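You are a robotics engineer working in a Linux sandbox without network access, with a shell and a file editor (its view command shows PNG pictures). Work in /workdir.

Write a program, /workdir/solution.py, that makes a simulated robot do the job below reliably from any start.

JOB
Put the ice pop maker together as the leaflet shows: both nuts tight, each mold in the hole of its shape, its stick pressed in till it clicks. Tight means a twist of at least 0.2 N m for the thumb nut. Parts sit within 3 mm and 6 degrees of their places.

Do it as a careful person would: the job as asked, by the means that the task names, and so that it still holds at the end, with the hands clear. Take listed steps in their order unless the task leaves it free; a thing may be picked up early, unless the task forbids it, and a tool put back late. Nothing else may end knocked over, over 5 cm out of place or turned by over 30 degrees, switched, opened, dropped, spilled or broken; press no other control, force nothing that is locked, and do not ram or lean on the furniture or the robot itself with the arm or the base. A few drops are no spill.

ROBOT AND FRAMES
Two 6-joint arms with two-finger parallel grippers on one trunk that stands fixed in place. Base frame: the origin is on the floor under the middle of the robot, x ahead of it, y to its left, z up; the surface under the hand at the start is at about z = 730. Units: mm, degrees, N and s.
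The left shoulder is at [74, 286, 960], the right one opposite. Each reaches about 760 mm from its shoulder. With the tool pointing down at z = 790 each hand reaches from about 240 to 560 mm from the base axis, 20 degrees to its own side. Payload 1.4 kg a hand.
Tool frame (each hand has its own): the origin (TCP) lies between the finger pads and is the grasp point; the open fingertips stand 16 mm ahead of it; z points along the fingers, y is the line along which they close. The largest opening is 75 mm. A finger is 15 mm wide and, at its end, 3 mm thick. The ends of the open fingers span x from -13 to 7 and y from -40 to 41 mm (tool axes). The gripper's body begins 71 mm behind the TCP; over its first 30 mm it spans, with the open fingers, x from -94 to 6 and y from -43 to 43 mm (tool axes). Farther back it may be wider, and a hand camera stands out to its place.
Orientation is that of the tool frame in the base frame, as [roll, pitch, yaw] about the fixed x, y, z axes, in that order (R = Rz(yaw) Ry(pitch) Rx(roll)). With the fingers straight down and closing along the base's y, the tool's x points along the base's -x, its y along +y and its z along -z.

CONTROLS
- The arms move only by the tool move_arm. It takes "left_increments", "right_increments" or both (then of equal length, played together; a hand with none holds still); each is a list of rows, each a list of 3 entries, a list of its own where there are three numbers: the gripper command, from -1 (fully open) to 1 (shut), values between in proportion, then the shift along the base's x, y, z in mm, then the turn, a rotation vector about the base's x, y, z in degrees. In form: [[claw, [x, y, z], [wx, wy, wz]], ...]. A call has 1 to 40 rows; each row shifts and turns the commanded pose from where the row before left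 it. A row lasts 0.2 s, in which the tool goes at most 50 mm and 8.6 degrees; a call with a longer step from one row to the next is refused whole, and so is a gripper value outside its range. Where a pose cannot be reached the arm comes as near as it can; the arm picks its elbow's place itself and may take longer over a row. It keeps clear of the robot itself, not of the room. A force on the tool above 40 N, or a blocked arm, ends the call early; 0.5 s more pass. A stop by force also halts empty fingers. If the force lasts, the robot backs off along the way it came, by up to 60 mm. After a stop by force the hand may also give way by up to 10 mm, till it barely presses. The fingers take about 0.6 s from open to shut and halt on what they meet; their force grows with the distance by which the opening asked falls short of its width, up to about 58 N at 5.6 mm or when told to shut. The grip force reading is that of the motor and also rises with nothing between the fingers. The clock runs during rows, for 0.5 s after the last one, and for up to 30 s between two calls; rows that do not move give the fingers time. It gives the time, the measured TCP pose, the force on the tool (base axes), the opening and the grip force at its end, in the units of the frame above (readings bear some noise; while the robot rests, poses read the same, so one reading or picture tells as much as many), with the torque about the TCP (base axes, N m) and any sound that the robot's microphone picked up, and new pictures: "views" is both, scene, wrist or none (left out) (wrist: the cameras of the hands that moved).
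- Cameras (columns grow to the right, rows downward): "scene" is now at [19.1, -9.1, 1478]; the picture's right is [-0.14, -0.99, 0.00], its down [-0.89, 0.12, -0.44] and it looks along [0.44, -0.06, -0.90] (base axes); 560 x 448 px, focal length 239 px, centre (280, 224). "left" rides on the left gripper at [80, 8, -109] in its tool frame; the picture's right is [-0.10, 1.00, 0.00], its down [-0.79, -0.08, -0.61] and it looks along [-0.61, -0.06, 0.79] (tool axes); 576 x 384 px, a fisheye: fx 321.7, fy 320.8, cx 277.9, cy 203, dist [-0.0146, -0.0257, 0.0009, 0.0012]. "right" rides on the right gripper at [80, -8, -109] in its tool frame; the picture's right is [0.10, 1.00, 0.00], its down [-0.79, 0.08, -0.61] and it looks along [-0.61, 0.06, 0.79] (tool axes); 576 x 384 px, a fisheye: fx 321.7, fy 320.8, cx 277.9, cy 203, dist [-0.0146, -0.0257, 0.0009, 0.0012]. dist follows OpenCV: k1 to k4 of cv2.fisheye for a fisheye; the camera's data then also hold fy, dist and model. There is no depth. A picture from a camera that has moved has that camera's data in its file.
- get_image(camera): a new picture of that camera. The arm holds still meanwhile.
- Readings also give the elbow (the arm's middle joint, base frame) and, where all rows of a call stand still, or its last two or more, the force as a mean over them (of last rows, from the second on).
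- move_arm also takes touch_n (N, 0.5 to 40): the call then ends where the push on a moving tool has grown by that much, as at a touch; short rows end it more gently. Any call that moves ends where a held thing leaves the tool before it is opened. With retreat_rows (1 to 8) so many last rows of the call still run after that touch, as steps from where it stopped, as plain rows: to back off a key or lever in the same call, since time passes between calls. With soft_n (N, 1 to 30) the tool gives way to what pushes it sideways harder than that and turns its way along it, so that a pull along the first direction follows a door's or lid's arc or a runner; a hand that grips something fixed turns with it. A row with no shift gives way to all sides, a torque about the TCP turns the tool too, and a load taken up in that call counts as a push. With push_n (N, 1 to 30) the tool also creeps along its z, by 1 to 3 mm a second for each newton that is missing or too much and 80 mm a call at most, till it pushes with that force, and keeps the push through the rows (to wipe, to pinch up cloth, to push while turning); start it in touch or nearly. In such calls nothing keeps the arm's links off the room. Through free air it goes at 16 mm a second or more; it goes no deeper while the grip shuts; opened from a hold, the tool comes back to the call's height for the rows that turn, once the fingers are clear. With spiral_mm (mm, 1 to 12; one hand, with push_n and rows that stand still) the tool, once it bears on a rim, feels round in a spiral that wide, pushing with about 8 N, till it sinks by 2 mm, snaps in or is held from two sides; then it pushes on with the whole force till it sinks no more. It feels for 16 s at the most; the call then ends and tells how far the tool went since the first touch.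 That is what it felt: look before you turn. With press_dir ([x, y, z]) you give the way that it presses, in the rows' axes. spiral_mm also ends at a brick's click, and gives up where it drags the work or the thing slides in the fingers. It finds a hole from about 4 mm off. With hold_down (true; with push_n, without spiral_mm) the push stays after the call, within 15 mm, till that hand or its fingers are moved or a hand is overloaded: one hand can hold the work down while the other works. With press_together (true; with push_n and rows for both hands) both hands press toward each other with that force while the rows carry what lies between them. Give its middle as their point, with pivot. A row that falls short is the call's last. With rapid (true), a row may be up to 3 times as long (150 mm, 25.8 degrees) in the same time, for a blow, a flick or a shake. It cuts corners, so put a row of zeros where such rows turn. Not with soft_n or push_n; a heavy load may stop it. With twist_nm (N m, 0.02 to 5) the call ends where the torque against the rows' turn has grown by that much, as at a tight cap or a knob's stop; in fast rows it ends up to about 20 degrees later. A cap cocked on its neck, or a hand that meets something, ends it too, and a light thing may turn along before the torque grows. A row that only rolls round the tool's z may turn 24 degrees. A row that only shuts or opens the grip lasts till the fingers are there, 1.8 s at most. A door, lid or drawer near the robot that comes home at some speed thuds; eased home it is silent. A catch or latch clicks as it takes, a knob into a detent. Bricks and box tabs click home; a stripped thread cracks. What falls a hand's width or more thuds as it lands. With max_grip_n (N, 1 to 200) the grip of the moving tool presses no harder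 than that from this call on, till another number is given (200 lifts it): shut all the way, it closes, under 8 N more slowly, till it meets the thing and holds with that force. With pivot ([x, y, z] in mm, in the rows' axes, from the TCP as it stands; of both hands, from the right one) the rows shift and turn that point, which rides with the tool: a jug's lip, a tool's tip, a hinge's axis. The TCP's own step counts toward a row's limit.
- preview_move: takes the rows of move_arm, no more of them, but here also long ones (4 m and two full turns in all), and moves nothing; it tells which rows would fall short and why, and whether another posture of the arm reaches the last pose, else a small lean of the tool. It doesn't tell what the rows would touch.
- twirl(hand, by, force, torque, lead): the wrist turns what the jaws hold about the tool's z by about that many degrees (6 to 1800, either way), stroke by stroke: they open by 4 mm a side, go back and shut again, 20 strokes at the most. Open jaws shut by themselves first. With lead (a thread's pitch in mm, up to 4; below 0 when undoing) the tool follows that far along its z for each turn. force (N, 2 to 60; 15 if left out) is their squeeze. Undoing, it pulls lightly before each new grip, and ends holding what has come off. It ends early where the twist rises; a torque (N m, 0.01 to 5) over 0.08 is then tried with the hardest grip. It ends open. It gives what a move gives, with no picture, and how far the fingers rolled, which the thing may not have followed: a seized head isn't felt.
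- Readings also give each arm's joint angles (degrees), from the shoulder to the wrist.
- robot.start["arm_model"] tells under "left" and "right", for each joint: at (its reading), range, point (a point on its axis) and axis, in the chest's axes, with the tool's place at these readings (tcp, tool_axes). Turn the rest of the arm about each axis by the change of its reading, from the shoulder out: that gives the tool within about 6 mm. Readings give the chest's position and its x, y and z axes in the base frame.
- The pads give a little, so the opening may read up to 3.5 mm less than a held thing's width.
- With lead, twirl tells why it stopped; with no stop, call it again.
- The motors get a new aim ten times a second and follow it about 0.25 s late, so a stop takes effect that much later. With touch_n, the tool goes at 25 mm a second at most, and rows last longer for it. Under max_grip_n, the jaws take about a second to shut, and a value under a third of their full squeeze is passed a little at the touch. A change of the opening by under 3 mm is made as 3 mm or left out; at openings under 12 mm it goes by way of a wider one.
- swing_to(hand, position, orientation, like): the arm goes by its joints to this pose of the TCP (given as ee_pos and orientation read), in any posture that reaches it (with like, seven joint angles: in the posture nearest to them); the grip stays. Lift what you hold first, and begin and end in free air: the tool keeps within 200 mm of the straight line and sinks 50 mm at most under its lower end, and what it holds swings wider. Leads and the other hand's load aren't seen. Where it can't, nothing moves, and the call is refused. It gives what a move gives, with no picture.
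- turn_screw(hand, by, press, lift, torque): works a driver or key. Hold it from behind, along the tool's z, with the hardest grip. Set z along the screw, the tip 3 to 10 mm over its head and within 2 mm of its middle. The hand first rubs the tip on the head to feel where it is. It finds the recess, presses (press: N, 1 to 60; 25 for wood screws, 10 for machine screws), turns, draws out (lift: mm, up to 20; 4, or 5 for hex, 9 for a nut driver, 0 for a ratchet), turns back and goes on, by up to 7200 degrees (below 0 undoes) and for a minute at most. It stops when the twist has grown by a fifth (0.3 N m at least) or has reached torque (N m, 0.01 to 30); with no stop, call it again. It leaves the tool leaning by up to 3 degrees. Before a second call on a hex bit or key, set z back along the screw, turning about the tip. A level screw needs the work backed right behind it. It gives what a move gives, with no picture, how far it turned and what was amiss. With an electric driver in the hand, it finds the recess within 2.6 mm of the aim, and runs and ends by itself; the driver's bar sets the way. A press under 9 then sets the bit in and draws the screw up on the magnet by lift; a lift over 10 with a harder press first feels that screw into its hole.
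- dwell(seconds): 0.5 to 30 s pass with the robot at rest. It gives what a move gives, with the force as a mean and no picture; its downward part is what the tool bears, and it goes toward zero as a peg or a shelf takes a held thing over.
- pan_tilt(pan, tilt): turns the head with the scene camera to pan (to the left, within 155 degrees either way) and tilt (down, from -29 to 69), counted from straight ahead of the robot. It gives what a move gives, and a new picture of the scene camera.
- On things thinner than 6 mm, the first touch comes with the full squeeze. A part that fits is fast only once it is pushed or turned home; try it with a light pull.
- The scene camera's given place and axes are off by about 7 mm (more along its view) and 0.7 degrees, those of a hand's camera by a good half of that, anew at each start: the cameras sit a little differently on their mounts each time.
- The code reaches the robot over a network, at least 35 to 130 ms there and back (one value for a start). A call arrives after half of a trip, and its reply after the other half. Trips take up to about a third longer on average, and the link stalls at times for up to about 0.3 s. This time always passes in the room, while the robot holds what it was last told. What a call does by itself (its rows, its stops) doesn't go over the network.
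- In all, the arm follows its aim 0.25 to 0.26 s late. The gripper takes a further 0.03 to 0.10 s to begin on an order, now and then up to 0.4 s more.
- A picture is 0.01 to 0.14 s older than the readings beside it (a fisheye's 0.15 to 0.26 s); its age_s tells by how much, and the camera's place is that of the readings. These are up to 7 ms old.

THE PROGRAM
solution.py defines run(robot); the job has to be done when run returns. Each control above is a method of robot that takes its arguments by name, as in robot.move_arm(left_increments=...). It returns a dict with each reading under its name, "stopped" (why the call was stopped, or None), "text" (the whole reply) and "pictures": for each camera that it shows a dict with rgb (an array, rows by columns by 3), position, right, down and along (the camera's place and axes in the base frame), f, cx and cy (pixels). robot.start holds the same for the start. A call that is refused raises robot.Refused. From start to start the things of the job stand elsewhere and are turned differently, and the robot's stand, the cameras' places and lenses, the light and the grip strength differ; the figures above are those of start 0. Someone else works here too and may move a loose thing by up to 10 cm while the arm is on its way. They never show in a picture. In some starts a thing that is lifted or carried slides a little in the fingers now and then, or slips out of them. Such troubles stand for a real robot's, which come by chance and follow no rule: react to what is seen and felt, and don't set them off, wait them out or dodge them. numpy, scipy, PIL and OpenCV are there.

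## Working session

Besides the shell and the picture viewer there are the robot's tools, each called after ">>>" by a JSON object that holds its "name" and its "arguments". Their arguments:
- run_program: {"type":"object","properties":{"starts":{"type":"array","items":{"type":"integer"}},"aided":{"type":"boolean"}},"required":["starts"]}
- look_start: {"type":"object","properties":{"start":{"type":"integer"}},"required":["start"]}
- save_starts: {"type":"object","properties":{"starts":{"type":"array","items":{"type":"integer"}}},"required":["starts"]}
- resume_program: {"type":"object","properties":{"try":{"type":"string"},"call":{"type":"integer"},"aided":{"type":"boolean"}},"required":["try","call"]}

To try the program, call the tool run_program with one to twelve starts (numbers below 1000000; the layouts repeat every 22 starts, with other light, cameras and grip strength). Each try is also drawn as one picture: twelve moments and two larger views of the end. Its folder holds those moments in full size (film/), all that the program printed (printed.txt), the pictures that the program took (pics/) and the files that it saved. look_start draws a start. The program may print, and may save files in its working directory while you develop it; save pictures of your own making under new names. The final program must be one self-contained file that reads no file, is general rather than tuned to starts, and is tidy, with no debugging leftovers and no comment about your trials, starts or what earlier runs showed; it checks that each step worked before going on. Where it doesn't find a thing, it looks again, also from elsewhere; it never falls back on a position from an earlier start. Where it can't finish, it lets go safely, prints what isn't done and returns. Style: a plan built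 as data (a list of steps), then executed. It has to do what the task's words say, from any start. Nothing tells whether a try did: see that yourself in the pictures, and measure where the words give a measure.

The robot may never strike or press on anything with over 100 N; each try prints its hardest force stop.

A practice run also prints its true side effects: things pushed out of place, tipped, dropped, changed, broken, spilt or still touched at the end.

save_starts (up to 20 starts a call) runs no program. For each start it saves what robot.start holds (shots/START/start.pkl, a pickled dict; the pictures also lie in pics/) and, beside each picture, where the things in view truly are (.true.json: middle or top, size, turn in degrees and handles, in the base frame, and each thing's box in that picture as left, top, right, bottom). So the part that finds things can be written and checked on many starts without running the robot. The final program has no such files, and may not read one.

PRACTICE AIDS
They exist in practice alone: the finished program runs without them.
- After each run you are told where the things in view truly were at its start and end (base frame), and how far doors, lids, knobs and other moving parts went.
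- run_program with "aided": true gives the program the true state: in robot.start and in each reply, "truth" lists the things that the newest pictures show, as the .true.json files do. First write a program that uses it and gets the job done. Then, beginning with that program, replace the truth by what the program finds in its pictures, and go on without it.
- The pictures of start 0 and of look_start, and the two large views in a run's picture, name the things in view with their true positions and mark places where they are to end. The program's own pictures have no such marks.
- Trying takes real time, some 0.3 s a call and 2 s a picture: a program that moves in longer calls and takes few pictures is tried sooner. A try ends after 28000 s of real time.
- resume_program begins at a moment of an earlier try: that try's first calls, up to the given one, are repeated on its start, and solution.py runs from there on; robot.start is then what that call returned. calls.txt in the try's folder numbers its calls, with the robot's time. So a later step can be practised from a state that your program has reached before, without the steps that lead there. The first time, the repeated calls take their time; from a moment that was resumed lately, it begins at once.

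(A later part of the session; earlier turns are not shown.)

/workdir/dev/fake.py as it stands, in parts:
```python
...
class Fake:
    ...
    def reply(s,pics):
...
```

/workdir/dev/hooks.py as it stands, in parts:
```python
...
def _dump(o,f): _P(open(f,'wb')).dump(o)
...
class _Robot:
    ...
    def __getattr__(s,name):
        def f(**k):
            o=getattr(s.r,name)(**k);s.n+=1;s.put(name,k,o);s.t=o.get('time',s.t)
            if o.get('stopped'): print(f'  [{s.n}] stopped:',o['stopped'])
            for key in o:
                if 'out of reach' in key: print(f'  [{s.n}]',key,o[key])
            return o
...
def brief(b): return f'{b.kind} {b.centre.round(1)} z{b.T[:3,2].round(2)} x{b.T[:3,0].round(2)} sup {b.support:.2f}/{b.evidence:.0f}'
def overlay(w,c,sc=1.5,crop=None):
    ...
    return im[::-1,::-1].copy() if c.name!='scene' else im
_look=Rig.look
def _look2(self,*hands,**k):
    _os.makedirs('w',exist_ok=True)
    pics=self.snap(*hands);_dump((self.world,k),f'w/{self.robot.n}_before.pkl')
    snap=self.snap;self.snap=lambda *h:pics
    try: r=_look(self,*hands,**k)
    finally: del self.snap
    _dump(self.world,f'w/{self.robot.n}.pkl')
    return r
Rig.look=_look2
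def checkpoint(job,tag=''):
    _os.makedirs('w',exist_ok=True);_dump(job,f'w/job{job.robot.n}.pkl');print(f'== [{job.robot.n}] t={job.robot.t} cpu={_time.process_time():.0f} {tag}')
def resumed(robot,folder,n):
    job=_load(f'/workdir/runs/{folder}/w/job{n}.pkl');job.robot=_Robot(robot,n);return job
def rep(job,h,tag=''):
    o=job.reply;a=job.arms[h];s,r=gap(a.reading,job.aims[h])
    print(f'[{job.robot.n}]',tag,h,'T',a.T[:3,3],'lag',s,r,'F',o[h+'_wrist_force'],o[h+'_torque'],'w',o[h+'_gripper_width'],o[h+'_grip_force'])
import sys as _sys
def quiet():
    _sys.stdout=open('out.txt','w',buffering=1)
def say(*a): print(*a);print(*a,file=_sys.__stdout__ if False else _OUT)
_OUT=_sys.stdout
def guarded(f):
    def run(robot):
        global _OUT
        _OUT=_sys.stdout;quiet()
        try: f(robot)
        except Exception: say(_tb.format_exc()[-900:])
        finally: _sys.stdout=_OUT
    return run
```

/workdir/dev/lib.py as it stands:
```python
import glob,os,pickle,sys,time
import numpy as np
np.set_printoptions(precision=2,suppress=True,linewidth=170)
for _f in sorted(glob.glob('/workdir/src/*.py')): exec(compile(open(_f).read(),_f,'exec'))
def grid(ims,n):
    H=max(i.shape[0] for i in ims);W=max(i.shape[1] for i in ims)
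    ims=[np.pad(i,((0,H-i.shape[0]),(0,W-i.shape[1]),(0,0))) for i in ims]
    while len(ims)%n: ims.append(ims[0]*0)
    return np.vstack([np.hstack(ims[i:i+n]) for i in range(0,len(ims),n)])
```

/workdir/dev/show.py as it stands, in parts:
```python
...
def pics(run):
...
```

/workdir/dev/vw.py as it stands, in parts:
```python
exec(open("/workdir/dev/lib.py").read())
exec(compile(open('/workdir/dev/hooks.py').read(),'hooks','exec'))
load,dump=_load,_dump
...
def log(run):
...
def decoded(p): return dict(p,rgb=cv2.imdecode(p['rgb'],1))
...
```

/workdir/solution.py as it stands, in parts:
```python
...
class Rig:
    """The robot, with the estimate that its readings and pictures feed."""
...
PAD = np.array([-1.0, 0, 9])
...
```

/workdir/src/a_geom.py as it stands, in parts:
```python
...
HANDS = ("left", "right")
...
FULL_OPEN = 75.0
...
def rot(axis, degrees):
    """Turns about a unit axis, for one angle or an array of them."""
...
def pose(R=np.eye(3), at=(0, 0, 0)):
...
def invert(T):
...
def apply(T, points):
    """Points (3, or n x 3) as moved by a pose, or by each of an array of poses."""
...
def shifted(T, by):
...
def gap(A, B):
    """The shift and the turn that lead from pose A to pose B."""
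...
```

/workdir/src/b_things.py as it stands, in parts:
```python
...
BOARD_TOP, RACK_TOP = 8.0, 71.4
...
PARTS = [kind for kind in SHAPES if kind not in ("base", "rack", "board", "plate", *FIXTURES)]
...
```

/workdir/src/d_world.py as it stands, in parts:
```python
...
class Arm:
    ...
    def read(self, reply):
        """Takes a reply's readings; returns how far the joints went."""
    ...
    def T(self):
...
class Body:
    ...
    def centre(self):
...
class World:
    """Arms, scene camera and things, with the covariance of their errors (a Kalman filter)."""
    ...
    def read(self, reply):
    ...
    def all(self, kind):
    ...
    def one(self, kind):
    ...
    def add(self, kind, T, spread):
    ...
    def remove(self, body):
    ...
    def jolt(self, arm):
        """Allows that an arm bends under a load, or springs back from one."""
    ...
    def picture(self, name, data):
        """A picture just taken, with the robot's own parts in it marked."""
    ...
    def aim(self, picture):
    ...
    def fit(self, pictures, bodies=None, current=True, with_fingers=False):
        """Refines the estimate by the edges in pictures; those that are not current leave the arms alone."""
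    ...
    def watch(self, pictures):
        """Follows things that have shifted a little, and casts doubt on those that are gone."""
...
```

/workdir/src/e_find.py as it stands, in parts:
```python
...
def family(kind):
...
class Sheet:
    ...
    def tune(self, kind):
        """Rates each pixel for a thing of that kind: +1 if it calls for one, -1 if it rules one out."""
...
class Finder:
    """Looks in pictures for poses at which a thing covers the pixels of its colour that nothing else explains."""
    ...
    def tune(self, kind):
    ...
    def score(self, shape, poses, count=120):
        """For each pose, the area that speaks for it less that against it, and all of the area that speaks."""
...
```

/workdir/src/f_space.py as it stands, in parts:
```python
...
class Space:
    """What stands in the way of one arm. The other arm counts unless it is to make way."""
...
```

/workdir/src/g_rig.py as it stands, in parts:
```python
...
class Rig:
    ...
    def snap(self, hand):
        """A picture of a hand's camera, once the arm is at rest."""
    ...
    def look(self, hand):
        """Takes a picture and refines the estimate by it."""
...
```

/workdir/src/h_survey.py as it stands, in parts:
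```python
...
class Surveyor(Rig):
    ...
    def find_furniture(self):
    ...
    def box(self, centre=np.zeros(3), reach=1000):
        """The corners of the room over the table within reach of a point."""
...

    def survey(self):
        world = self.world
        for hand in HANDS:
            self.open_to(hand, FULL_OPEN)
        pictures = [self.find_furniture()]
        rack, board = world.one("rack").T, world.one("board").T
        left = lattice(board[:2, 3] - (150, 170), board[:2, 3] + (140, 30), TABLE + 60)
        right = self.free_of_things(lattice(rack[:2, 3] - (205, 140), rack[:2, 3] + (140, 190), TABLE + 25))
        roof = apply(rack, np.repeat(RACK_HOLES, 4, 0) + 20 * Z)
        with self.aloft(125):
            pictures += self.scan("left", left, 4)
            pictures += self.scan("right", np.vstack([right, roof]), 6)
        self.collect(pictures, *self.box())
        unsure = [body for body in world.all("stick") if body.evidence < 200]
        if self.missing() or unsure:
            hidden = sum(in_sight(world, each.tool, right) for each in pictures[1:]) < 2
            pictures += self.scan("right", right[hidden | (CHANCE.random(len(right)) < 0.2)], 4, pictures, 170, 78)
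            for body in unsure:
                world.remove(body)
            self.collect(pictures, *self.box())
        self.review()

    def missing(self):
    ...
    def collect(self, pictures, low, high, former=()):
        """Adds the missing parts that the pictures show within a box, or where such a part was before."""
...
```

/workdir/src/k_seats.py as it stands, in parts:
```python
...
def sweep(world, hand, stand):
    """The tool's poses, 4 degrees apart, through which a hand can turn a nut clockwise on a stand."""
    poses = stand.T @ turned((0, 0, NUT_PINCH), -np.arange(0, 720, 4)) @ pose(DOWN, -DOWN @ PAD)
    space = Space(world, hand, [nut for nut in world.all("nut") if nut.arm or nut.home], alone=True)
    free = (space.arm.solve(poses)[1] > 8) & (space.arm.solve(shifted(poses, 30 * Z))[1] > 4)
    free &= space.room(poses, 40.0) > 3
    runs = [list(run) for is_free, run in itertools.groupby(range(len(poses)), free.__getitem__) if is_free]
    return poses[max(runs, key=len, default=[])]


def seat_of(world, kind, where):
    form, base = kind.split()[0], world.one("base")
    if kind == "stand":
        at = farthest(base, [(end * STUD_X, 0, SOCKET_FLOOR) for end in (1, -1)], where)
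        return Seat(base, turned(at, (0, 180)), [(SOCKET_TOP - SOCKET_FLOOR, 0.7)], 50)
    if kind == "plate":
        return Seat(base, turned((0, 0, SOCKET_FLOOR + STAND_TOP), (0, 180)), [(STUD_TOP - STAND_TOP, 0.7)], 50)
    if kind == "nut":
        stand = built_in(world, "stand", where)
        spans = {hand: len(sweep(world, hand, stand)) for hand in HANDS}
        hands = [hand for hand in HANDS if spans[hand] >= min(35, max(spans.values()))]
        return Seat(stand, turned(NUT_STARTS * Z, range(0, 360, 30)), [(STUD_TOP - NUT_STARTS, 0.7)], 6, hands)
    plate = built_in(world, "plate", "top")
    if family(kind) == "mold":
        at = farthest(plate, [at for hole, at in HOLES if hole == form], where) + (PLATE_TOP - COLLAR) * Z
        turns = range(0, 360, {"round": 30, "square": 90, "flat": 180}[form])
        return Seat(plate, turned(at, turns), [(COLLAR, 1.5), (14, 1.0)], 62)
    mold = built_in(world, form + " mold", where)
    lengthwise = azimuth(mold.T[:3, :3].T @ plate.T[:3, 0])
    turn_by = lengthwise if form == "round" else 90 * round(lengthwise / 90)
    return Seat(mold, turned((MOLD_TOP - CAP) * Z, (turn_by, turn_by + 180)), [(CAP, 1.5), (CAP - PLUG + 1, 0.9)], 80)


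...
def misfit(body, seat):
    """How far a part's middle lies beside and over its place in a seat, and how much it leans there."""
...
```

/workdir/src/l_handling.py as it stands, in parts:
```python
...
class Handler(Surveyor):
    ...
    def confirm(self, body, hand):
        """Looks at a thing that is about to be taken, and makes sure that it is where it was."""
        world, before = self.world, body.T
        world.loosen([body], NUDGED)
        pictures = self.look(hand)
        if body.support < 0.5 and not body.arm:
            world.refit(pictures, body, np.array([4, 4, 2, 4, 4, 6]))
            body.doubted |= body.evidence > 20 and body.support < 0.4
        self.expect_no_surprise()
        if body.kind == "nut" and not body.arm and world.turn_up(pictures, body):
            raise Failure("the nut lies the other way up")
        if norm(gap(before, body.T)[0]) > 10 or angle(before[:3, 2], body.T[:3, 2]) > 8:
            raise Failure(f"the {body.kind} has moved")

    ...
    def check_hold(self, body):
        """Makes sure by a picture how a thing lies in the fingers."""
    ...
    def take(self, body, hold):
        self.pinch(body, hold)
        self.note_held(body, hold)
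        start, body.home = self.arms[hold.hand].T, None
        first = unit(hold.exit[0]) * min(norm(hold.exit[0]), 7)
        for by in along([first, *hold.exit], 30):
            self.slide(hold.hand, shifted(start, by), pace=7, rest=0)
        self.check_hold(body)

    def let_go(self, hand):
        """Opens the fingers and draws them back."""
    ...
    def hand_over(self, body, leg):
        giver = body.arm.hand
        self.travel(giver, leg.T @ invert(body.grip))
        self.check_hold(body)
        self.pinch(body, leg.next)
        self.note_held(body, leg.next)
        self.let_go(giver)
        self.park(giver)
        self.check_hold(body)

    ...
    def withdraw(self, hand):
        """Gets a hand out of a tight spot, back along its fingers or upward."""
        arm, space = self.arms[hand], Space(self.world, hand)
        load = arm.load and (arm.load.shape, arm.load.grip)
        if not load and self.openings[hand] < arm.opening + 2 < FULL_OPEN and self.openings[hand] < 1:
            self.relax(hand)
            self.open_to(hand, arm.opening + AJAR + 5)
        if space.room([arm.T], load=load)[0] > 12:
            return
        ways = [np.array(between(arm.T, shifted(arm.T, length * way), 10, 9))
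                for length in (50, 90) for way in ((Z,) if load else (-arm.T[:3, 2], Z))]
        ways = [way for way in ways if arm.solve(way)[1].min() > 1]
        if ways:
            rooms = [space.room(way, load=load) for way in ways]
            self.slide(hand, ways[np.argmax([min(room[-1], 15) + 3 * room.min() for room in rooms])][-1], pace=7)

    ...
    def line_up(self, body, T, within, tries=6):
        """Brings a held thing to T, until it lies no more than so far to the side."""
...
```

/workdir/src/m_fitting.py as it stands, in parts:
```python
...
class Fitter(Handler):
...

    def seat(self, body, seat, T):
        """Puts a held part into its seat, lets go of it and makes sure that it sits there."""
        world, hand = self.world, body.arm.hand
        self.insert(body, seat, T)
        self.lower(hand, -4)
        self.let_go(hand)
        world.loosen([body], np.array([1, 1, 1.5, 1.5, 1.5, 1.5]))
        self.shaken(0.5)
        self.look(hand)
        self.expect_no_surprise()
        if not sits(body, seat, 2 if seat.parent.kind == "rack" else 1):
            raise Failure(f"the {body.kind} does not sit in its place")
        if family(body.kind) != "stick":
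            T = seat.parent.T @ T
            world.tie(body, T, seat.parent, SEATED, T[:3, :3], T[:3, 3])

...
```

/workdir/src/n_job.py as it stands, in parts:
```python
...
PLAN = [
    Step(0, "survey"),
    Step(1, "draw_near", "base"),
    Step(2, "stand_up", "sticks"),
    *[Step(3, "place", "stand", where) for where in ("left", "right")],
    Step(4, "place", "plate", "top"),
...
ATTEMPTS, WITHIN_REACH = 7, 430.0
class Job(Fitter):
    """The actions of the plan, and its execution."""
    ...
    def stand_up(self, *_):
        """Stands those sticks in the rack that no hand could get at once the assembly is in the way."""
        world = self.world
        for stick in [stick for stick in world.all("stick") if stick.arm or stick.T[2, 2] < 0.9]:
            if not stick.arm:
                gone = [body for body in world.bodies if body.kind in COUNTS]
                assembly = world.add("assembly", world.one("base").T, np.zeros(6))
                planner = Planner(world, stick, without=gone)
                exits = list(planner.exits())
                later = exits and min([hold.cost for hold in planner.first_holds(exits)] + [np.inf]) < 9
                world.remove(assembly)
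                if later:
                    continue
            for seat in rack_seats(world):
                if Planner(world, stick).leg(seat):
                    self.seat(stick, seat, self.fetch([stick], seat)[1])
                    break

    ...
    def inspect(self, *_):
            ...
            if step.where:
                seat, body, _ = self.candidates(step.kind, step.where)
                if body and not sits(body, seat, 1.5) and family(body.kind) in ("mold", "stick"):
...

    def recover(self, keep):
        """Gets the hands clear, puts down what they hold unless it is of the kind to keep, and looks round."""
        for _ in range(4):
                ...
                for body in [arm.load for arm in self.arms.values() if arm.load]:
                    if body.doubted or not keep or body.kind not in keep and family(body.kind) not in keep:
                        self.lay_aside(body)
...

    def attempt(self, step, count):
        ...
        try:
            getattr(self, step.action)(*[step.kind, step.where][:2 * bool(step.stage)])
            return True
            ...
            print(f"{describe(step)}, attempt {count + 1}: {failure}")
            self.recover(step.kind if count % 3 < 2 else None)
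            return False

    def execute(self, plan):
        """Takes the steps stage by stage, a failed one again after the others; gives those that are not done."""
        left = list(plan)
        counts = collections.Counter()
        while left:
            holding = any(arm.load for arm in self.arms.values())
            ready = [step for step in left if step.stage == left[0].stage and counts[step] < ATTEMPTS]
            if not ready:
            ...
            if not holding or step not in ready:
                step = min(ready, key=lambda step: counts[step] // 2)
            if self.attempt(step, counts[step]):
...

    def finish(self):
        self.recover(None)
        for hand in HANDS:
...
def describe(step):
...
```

```bash
cd /workdir; df -h . | tail -1; du -sh runs; python3 - <<'E'
def sub(f,a,b,n=1):
    s=open(f).read();assert s.count(a)==n,(f,a,s.count(a));open(f,'w').write(s.replace(a,b))
f='src/n_job.py'
sub('src/h_survey.py','def survey(self):','def survey(self, *_):')
sub(f,'(*[step.kind, step.where][:2 * bool(step.stage)])','(step.kind, step.where)')
sub(f,'self.recover(step.kind if count % 3 < 2 else None)','self.recover(keep=count % 3 < 2 and count + 1 < ATTEMPTS)')
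sub(f,'puts down what they hold unless it is of the kind to keep, and looks round','puts down what they hold unless it is to be kept, and looks round')
sub(f,'if body.doubted or not keep or body.kind not in keep and family(body.kind) not in keep:','if body.doubted or not keep:')
sub(f,'self.recover(None)','self.recover(keep=False)')
sub(f,'self.seat(','self.set_in(',2)
sub(f,'''        left = list(plan)
        counts = collections.Counter()
''','''        left, counts, step = list(plan), collections.Counter(), None
''')
sub(f,'''                step = min(ready, key=lambda step: counts[step] // 2)''','''                step = min(ready, key=lambda each: counts[each] // 2)''')
sub(f,'''ready = [step for step in left if step.stage == left[0].stage and counts[step] < ATTEMPTS]''','''ready = [each for each in left if each.stage == left[0].stage and counts[each] < ATTEMPTS]''')
sub('src/m_fitting.py','def seat(self','def set_in(self')
f='src/l_handling.py'
sub(f,'if not load and self.openings[hand] < arm.opening + 2 < FULL_OPEN and self.openings[hand] < 1:','if not load and self.openings[hand] == 0:')
sub(f,'''        self.check_hold(body)
        self.line_up(body, shifted(T, 6 * Z), 3)''','''        self.look(hand)
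        self.line_up(body, shifted(T, 6 * Z), 3)''')
sub(f,'''        self.let_go(giver)
''','''        self.let_go(giver)
        self.world.jolt(body.arm)
''')
f='src/k_seats.py'
sub(f,'Space(world, hand, [nut for nut in world.all("nut") if nut.arm or nut.home], alone=True)','Space(world, hand, alone=True)')
sub(f,'''    return poses[max(runs, key=len, default=[])]''','''    return poses[max(runs, key=len, default=[])]''')
sub(f,'''        hands = [hand for hand in HANDS if spans[hand] >= min(35, max(spans.values()))]
''','''        hands = [hand for hand in HANDS if spans[hand] >= np.clip(max(spans.values()), 15, 35)]
''')
f='dev/hooks.py'
s=open(f).read();i=s.index('_look=Rig.look');j=s.index('def checkpoint')
s=s[:i]+'''_look=Rig.look
def _look2(self,hand):
    _os.makedirs('w',exist_ok=True)
    pic=self.snap(hand);_dump((self.world,{}),f'w/{self.robot.n}_before.pkl')
    self.snap=lambda h:pic
    try: r=_look(self,hand)
    finally: del self.snap
    _dump(self.world,f'w/{self.robot.n}.pkl')
    low=[f'{b.kind} {b.support:.2f}/{b.evidence:.0f}{"?" if b.doubted else ""}' for b in self.world.bodies if b.doubted or b.support<.35 and b.evidence>(25 if b.kind in PARTS else 150)]
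    if low: print(f'  [{self.robot.n}] low',low)
    return r
Rig.look=_look2
def _tilt(T): return round(math.degrees(math.acos(np.clip(-T[2,2],-1,1))))
def _trace(cls,name,before=None,after=None):
    f=getattr(cls,name)
    def g(s,*a,**k):
        if before: print(f'  [{s.robot.n}] {name}',before(s,*a,**k))
        r=f(s,*a,**k)
        if after: print(f'  [{s.robot.n}] {name} ->',after(s,r,*a,**k))
        return r
    setattr(cls,name,g)
def _hold(b,h): return f'{b.kind} at {b.centre.round()} {h.hand} w{h.width:.0f} z{apply(h.T,PAD)[2]:.0f} t{_tilt(b.T@h.T)} c{h.cost:.1f}{" askew" if h.askew else ""} exit {h.exit and np.round(h.exit[-1])}'
_trace(Job,'pinch',lambda s,b,h:_hold(b,h),lambda s,r,b,h:f'opening {s.arms[h.hand].opening}')
_trace(Job,'take',None,lambda s,r,b,h:f'sup {b.support:.2f}/{b.evidence:.0f} off plan {np.concatenate(gap(invert(h.T),b.grip)).round(1)}')
_trace(Job,'hand_over',lambda s,b,l:apply(l.T,b.shape.centre).round(),lambda s,r,b,l:f'sup {b.support:.2f}/{b.evidence:.0f} off plan {np.concatenate(gap(invert(l.next.T),b.grip)).round(1)}')
_trace(Job,'put_down',lambda s,b,T:f'{b.kind} {T[:3,3].round()} {T[:3,2].round(1)}',lambda s,r,b,T:brief(b))
_trace(Job,'insert',lambda s,b,seat,T:f't{_tilt(seat.parent.T@T@invert(b.grip))}',lambda s,r,b,seat,T:np.round(misfit(b,seat),1))
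_trace(Job,'set_in',None,lambda s,r,b,seat,T:f'{np.round(misfit(b,seat),1)} sup {b.support:.2f}/{b.evidence:.0f}')
_trace(Job,'wiggle',lambda s,h,r:s.reply[h+'_wrist_force'])
_trace(Job,'find_again',lambda s,b:brief(b))
_trace(Job,'adopt',None,lambda s,r,*a:brief(r)+(f' bore {r.bore:.1f}' if r.kind=='nut' else ''))
_trace(Job,'pressings',None,lambda s,r,b,f:f'{r[0]} t{_tilt(b.T@r[1])} w{r[2]}')
_trace(Job,'press_home',None,lambda s,r,b,seat:f'{np.round(misfit(b,seat),1)}')
_trace(Job,'tighten',lambda s,h,st,p:f'sweep {len(p)}',lambda s,r,*a:r)
_attempt=Job.attempt
def _attempt2(s,step,count):
    s.__dict__.setdefault('done',[]);checkpoint(s,f'{describe(step)} #{count}');r=_attempt(s,step,count)
    if r: s.done.append(PLAN.index(step))
    else: s.fails=s.__dict__.get('fails',0)+1
    return r
Job.attempt=_attempt2
def carry_on(job,stop=99):
    left=job.execute([s for i,s in enumerate(PLAN) if i not in job.__dict__.get('done',[]) and s.stage<=stop])
    if left: job.finish()
    checkpoint(job,'end');say('left',[describe(s) for s in left][:3],'fails',job.__dict__.get('fails',0),'t',job.robot.t)
'''+s[j:]
s=s.replace("""            for key in o:""","""            if o.get('heard'): print(f'  [{s.n}] heard:',o['heard'],[o.get(h+'_wrist_force') for h in HANDS if h+'_increments' in k])
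            for key in o:""")
open(f,'w').write(s)
E
cat > dev/xall.py <<'E'
@guarded
def run(robot):
    carry_on(Job(_Robot(robot)))
E
cd dev; cat > t35.py <<'E'
# offline: redo collect on the logged survey pictures
from vw import *
import json
class J(Surveyor):
    def __init__(s,w): s.world=w;s.arms=w.arms
for s in sys.argv[1:]:
    run=f'00[789]_start{s}';L=log(run);w=None;pics=[];t=time.time();k=0
    for n in sorted(L):
        if w is None: w=World(L[n]);j=J(w)
        w.read({**L[0],**cur,**L[n]}) if n else None
        cur={**(cur if n else {}),**{a:b for a,b in L[n].items() if a!='pictures'}}
        if n and L[n]['pictures']:
            (h,p),=L[n]['pictures'].items();pic=w.picture(h,decoded(p));pics.append(pic)
            if h=='scene': j.overview=lambda:pic;j.find_furniture()
            else: w.fit([pic],with_fingers=sum(p.name==h for p in pics)<5);w.watch([pic])
    j.collect(pics,*j.box())
    print(s,'%.0fs'%(time.time()-t),'missing',j.missing(),'doubt',[b.kind for b in w.bodies if b.doubted],'rack %.2f'%w.one('rack').support,[(b.kind[:3]+b.kind[-3:],round(float(b.support),2),round(b.evidence)) for b in w.bodies if b.kind in('stand','nut') or b.kind in PARTS and b.support<.6],[(round(b.bore,1),b.T[:3,2].round(1)) for b in w.all('nut')])
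    dump(w,f'/workdir/dev/worlds/{s}.pkl')
E
mkdir -p worlds; (python3 t35.py 8 4 0 1 2 3 > /tmp/a.txt 2>&1 &  python3 t35.py 5 6 7 9 10 11 14 > /tmp/b.txt 2>&1; wait); cat /tmp/a.txt /tmp/b.txt | cut -c1-330
```

```text
/dev/vda        252G  2.5G   79G   4% /
618M	runs
8 48s missing [] doubt [] rack 0.73 [('staand', 0.82, 248), ('staand', 0.87, 177), ('nutnut', 0.87, 137), ('nutnut', 0.8, 77)] [(np.float64(3.5), array([0., 0., 1.])), (np.float64(2.1), array([-0.,  0.,  1.]))]
4 71s missing ['stand', 'nut'] doubt [] rack 0.60 [('nutnut', 0.84, 194)] [(np.float64(3.8), array([-0.4, -0. ,  0.9]))]
0 53s missing ['stand'] doubt [] rack 0.26 [('staand', 0.67, 337), ('nutnut', 0.8, 118), ('nutnut', 0.82, 8)] [(np.float64(2.7), array([ 0., -0.,  1.])), (0.0, array([-0.1,  1. ,  0. ]))]
1 49s missing [] doubt [] rack 0.69 [('staand', 0.85, 178), ('staand', 0.79, 221), ('nutnut', 0.85, 131), ('nutnut', 0.89, 80)] [(np.float64(2.5), array([-0.3, -0. ,  0.9])), (np.float64(2.1), array([ 0., -0.,  1.]))]
2 65s missing [] doubt [] rack 0.72 [('staand', 0.79, 425), ('staand', 0.72, 373), ('nutnut', 0.84, 221), ('nutnut', 0.78, 233)] [(np.float64(4.0), array([0., 0., 1.])), (np.float64(3.6), array([0., 0., 1.]))]
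3 60s missing [] doubt [] rack 0.89 [('staand', 0.59, 324), ('staand', 0.62, 392), ('nutnut', 0.73, 191), ('nutnut', 0.81, 146)] [(np.float64(2.5), array([-0., -0.,  1.])), (np.float64(2.5), array([-0.3, -0. ,  0.9]))]
5 47s missing [] doubt [] rack 0.64 [('staand', 0.81, 297), ('staand', 0.8, 249), ('nutnut', 0.8, 126), ('nutnut', 0.85, 99)] [(np.float64(2.6), array([-0.5,  0. ,  0.9])), (np.float64(1.7), array([-0.4,  0. ,  0.9]))]
6 49s missing ['stand'] doubt [] rack 0.67 [('nutnut', 0.88, 120), ('nutnut', 0.83, 85)] [(np.float64(2.1), array([ 0. , -0.1,  1. ])), (np.float64(1.4), array([0., 0., 1.]))]
7 52s missing ['stand'] doubt [] rack 0.66 [('nutnut', 0.87, 116), ('nutnut', 0.85, 92)] [(np.float64(2.1), array([ 0., -0.,  1.])), (np.float64(2.0), array([0., 0., 1.]))]
9 67s missing ['stand'] doubt [] rack 0.54 [('nutnut', 0.83, 165), ('nutnut', 0.82, 197)] [(np.float64(2.8), array([-0.4,  0. ,  0.9])), (np.float64(2.7), array([ 0., -0.,  1.]))]
10 56s missing ['stand'] doubt [] rack 0.63 [('nutnut', 0.87, 142), ('nutnut', 0.86, 112)] [(np.float64(3.4), array([-0., -0.,  1.])), (np.float64(2.4), array([0., 0., 1.]))]
11 61s missing ['stand'] doubt [] rack 0.66 [('nutnut', 0.84, 211), ('nutnut', 0.83, 175)] [(np.float64(3.9), array([0., 0., 1.])), (np.float64(3.9), array([-0.3,  0. ,  0.9]))]
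14 34s missing [] doubt [] rack 0.56 [('staand', 0.79, 353), ('staand', 0.75, 235), ('nutnut', 0.85, 194), ('nutnut', 0.8, 190)] [(np.float64(3.0), array([-0.,  0.,  1.])), (np.float64(4.3), array([-0.,  0.,  1.]))]
```

```bash
cd /workdir/dev; sed -i 's/^    j.collect(pics,\*j.box())/    dump((w,pics),f"worlds\/pre{s}.pkl");j.collect(pics,*j.box()) if not os.environ.get("PRE") else 0/' t35.py; PRE=1 python3 t35.py 0 4 6 9 | cut -c1-100; cat > t36.py <<'E'
from vw import *
ims=[]
for s in (0,4,6,9):
    w,pics=load(f'worlds/pre{s}.pkl')
    for p in pics: w.aim(p)
    F=Finder(w,pics);F.tune('stand');rack=w.one('rack');print(s,brief(rack))
    for x in (0,95):
        T=rack.T@pose(rot(Z,90),(x,-80,BOARD_TOP));b=w.add('stand',T,np.array([2,2,2,3,3,5.]));w.fit(pics,[b],current=False);w.remove(b)
        print('  ',brief(b),F.score(b.shape,b.T[None],400))
    for sh in [x for x in F.sheets if x.picture.name=='right'][1:4:2]:
        im=overlay(w,sh.picture,.75);ims+=[im,cv2.resize(np.dstack([(sh.rating*127+128)[::-1,::-1]]*3).astype(np.uint8),None,fx=.75,fy=.75)]
cv2.imwrite('/workdir/v/a.png',grid(ims,4))
E
python3 t36.py
```

```text
0 2s missing ['round mold', 'square mold', 'flat mold', 'stand', 'nut', 'round stick', 'square stick
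4 2s missing ['round mold', 'square mold', 'flat mold', 'stand', 'nut', 'round stick', 'square stick
6 2s missing ['round mold', 'square mold', 'flat mold', 'stand', 'nut', 'round stick', 'square stick
9 2s missing ['round mold', 'square mold', 'flat mold', 'stand', 'nut', 'round stick', 'square stick
0 rack [ 389.  -359.   765.6] z[-0.  0.  1.] x[1. 0. 0.] sup 0.71/429
   stand [ 388.5 -439.8  780.9] z[-0.    0.04  1.  ] x[-0.    1.   -0.04] sup 0.76/237 (array([2435.92]), array([6244.58]))
   stand [ 483.6 -439.   781. ] z[-0.    0.01  1.  ] x[-0.    1.   -0.01] sup 0.76/266 (array([5154.04]), array([6578.74]))
4 rack [ 489.6 -322.7  765.5] z[-0.  0.  1.] x[ 1. -0.  0.] sup 0.60/264
   stand [ 489.2 -402.3  781.4] z[-0. -0.  1.] x[-0.  1.  0.] sup 0.75/484 (array([3868.13]), array([10064.37]))
   stand [ 584.2 -402.6  781.3] z[-0. -0.  1.] x[0. 1. 0.] sup 0.70/272 (array([-784.47]), array([2581.71]))
6 rack [ 438.4 -363.5  765.5] z[-0.  0.  1.] x[ 1. -0.  0.] sup 0.67/308
   stand [ 438.3 -443.6  781.4] z[ 0.01 -0.    1.  ] x[0. 1. 0.] sup 0.76/221 (array([-75.26]), array([2749.78]))
   stand [ 533.2 -443.6  781.2] z[ 0.   -0.01  1.  ] x[0.   1.   0.01] sup 0.71/182 (array([488.68]), array([2547.68]))
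9 rack [ 492.4 -368.6  765.8] z[-0.  0.  1.] x[ 1. -0.  0.] sup 0.54/193
   stand [ 491.7 -448.6  781.6] z[0. 0. 1.] x[ 0.  1. -0.] sup 0.70/446 (array([1894.37]), array([8963.98]))
   stand [ 586.8 -448.9  781.3] z[ 0. -0.  1.] x[0. 1. 0.] sup 0.63/366 (array([1915.8]), array([5960.02]))
```

View /workdir/v/a.png

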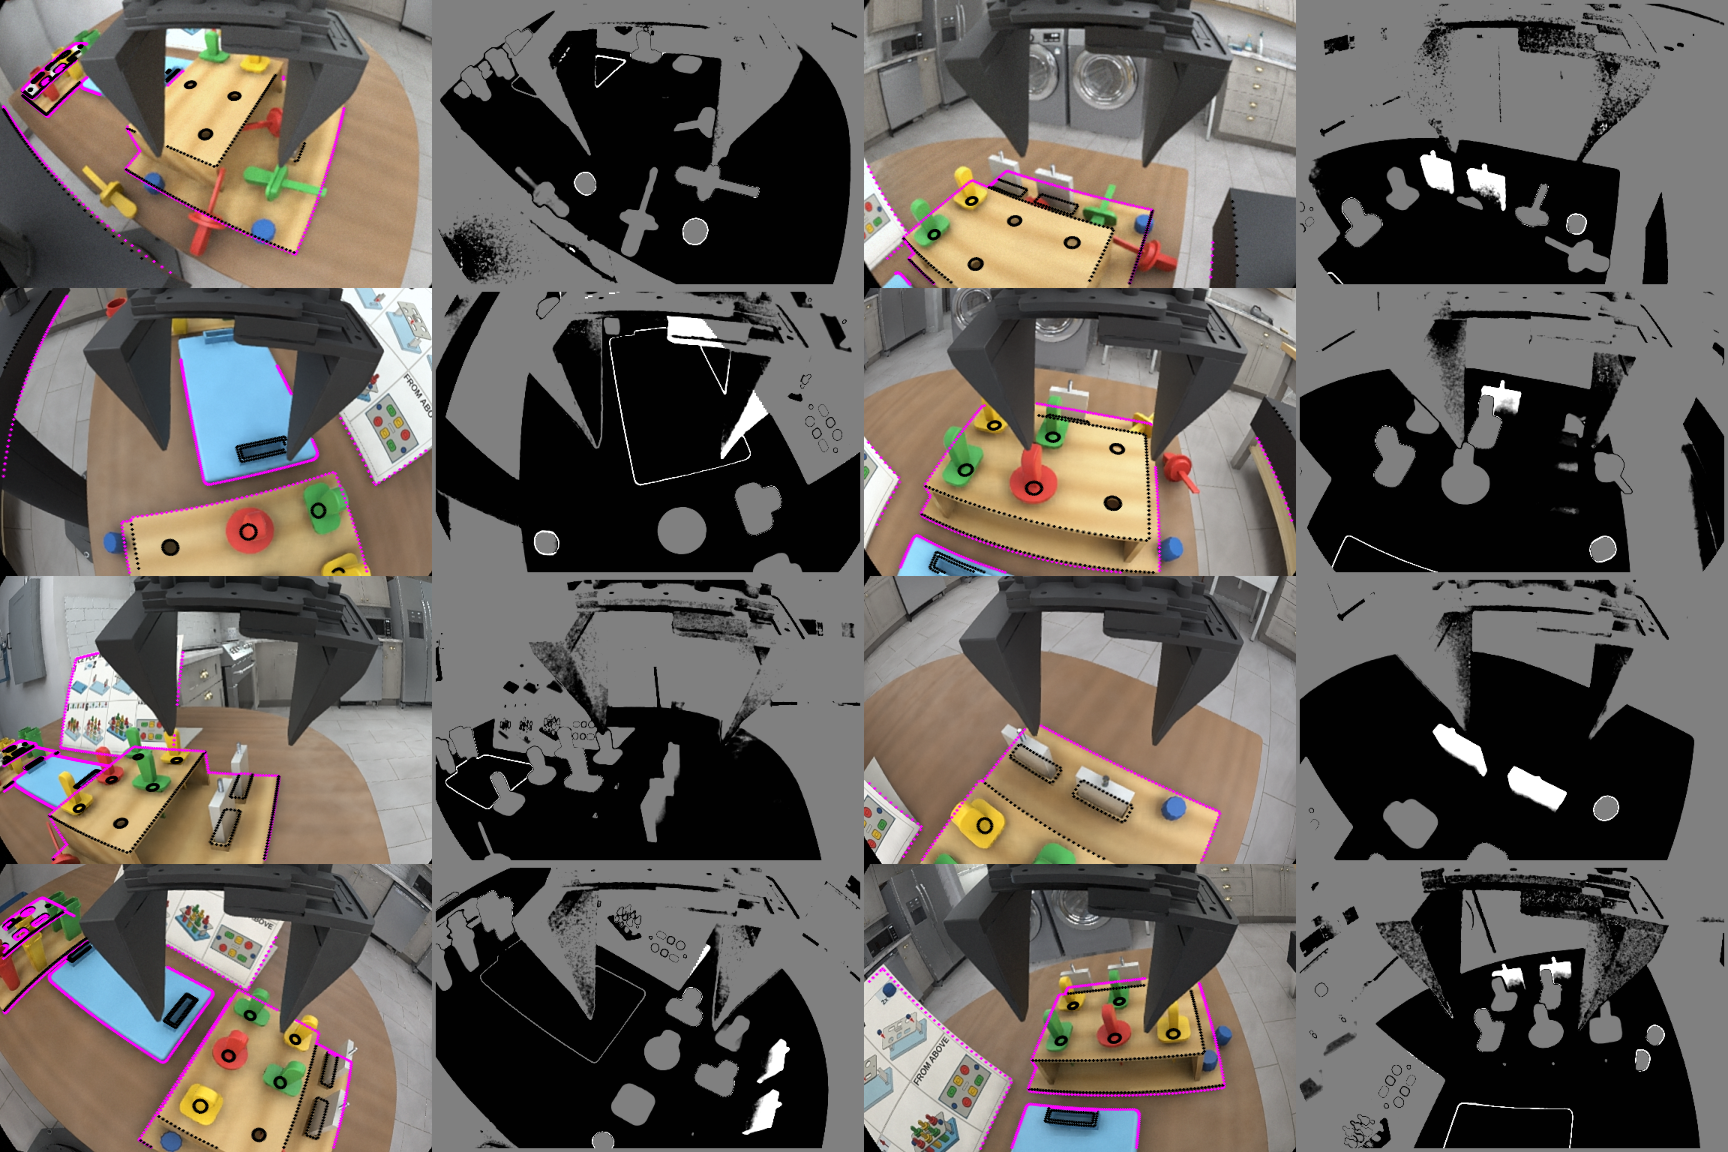

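```bash
cd /workdir && wc -l src/*.py dev/*.py
```

```text
   154 src/a_geom.py
   147 src/b_shapes.py
   101 src/b_things.py
   174 src/c_camera.py
   410 src/d_world.py
   178 src/e_find.py
   121 src/f_space.py
   192 src/g_rig.py
   148 src/h_survey.py
    96 src/i_grasps.py
   237 src/j_planner.py
    83 src/k_seats.py
   174 src/l_handling.py
   178 src/m_fitting.py
   172 src/n_job.py
     8 src/o_run.py
    59 dev/ba.py
    67 dev/ba2.py
     4 dev/build.py
    48 dev/cat.py
    21 dev/e1.py
    38 dev/e2.py
    23 dev/e3.py
    24 dev/fake.py
    54 dev/fing.py
   106 dev/hooks.py
    17 dev/kin.py
     9 dev/lib.py
    17 dev/m0.py
    61 dev/m1.py
    20 dev/mont.py
    15 dev/sh.py
    14 dev/show.py
    11 dev/t1.py
    21 dev/t10.py
    18 dev/t11.py
    11 dev/t12.py
     8 dev/t13.py
    23 dev/t14.py
    20 dev/t15.py
    21 dev/t16.py
    19 dev/t17.py
    17 dev/t18.py
    42 dev/t19.py
    20 dev/t2.py
    17 dev/t20.py
     7 dev/t21.py
     3 dev/t22.py
    32 dev/t23.py
     8 dev/t24.py
    26 dev/t25.py
    34 dev/t26.py
     8 dev/t27.py
     7 dev/t28.py
    10 dev/t29.py
     6 dev/t3.py
     7 dev/t30.py
    11 dev/t31.py
     9 dev/t32.py
    21 dev/t33.py
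     9 dev/t34.py
    18 dev/t35.py
    12 dev/t36.py
     8 dev/t4.py
    19 dev/t5.py
    10 dev/t6.py
     6 dev/t7.py
     6 dev/t8.py
    26 dev/t9.py
   143 dev/vis.py
    21 dev/vw.py
     6 dev/x1.py
    24 dev/x2.py
    24 dev/x3.py
    25 dev/x4.py
    25 dev/x5.py
    29 dev/x6.py
    10 dev/x7.py
     3 dev/xall.py
    83 dev/xlib.py
  4114 total
```

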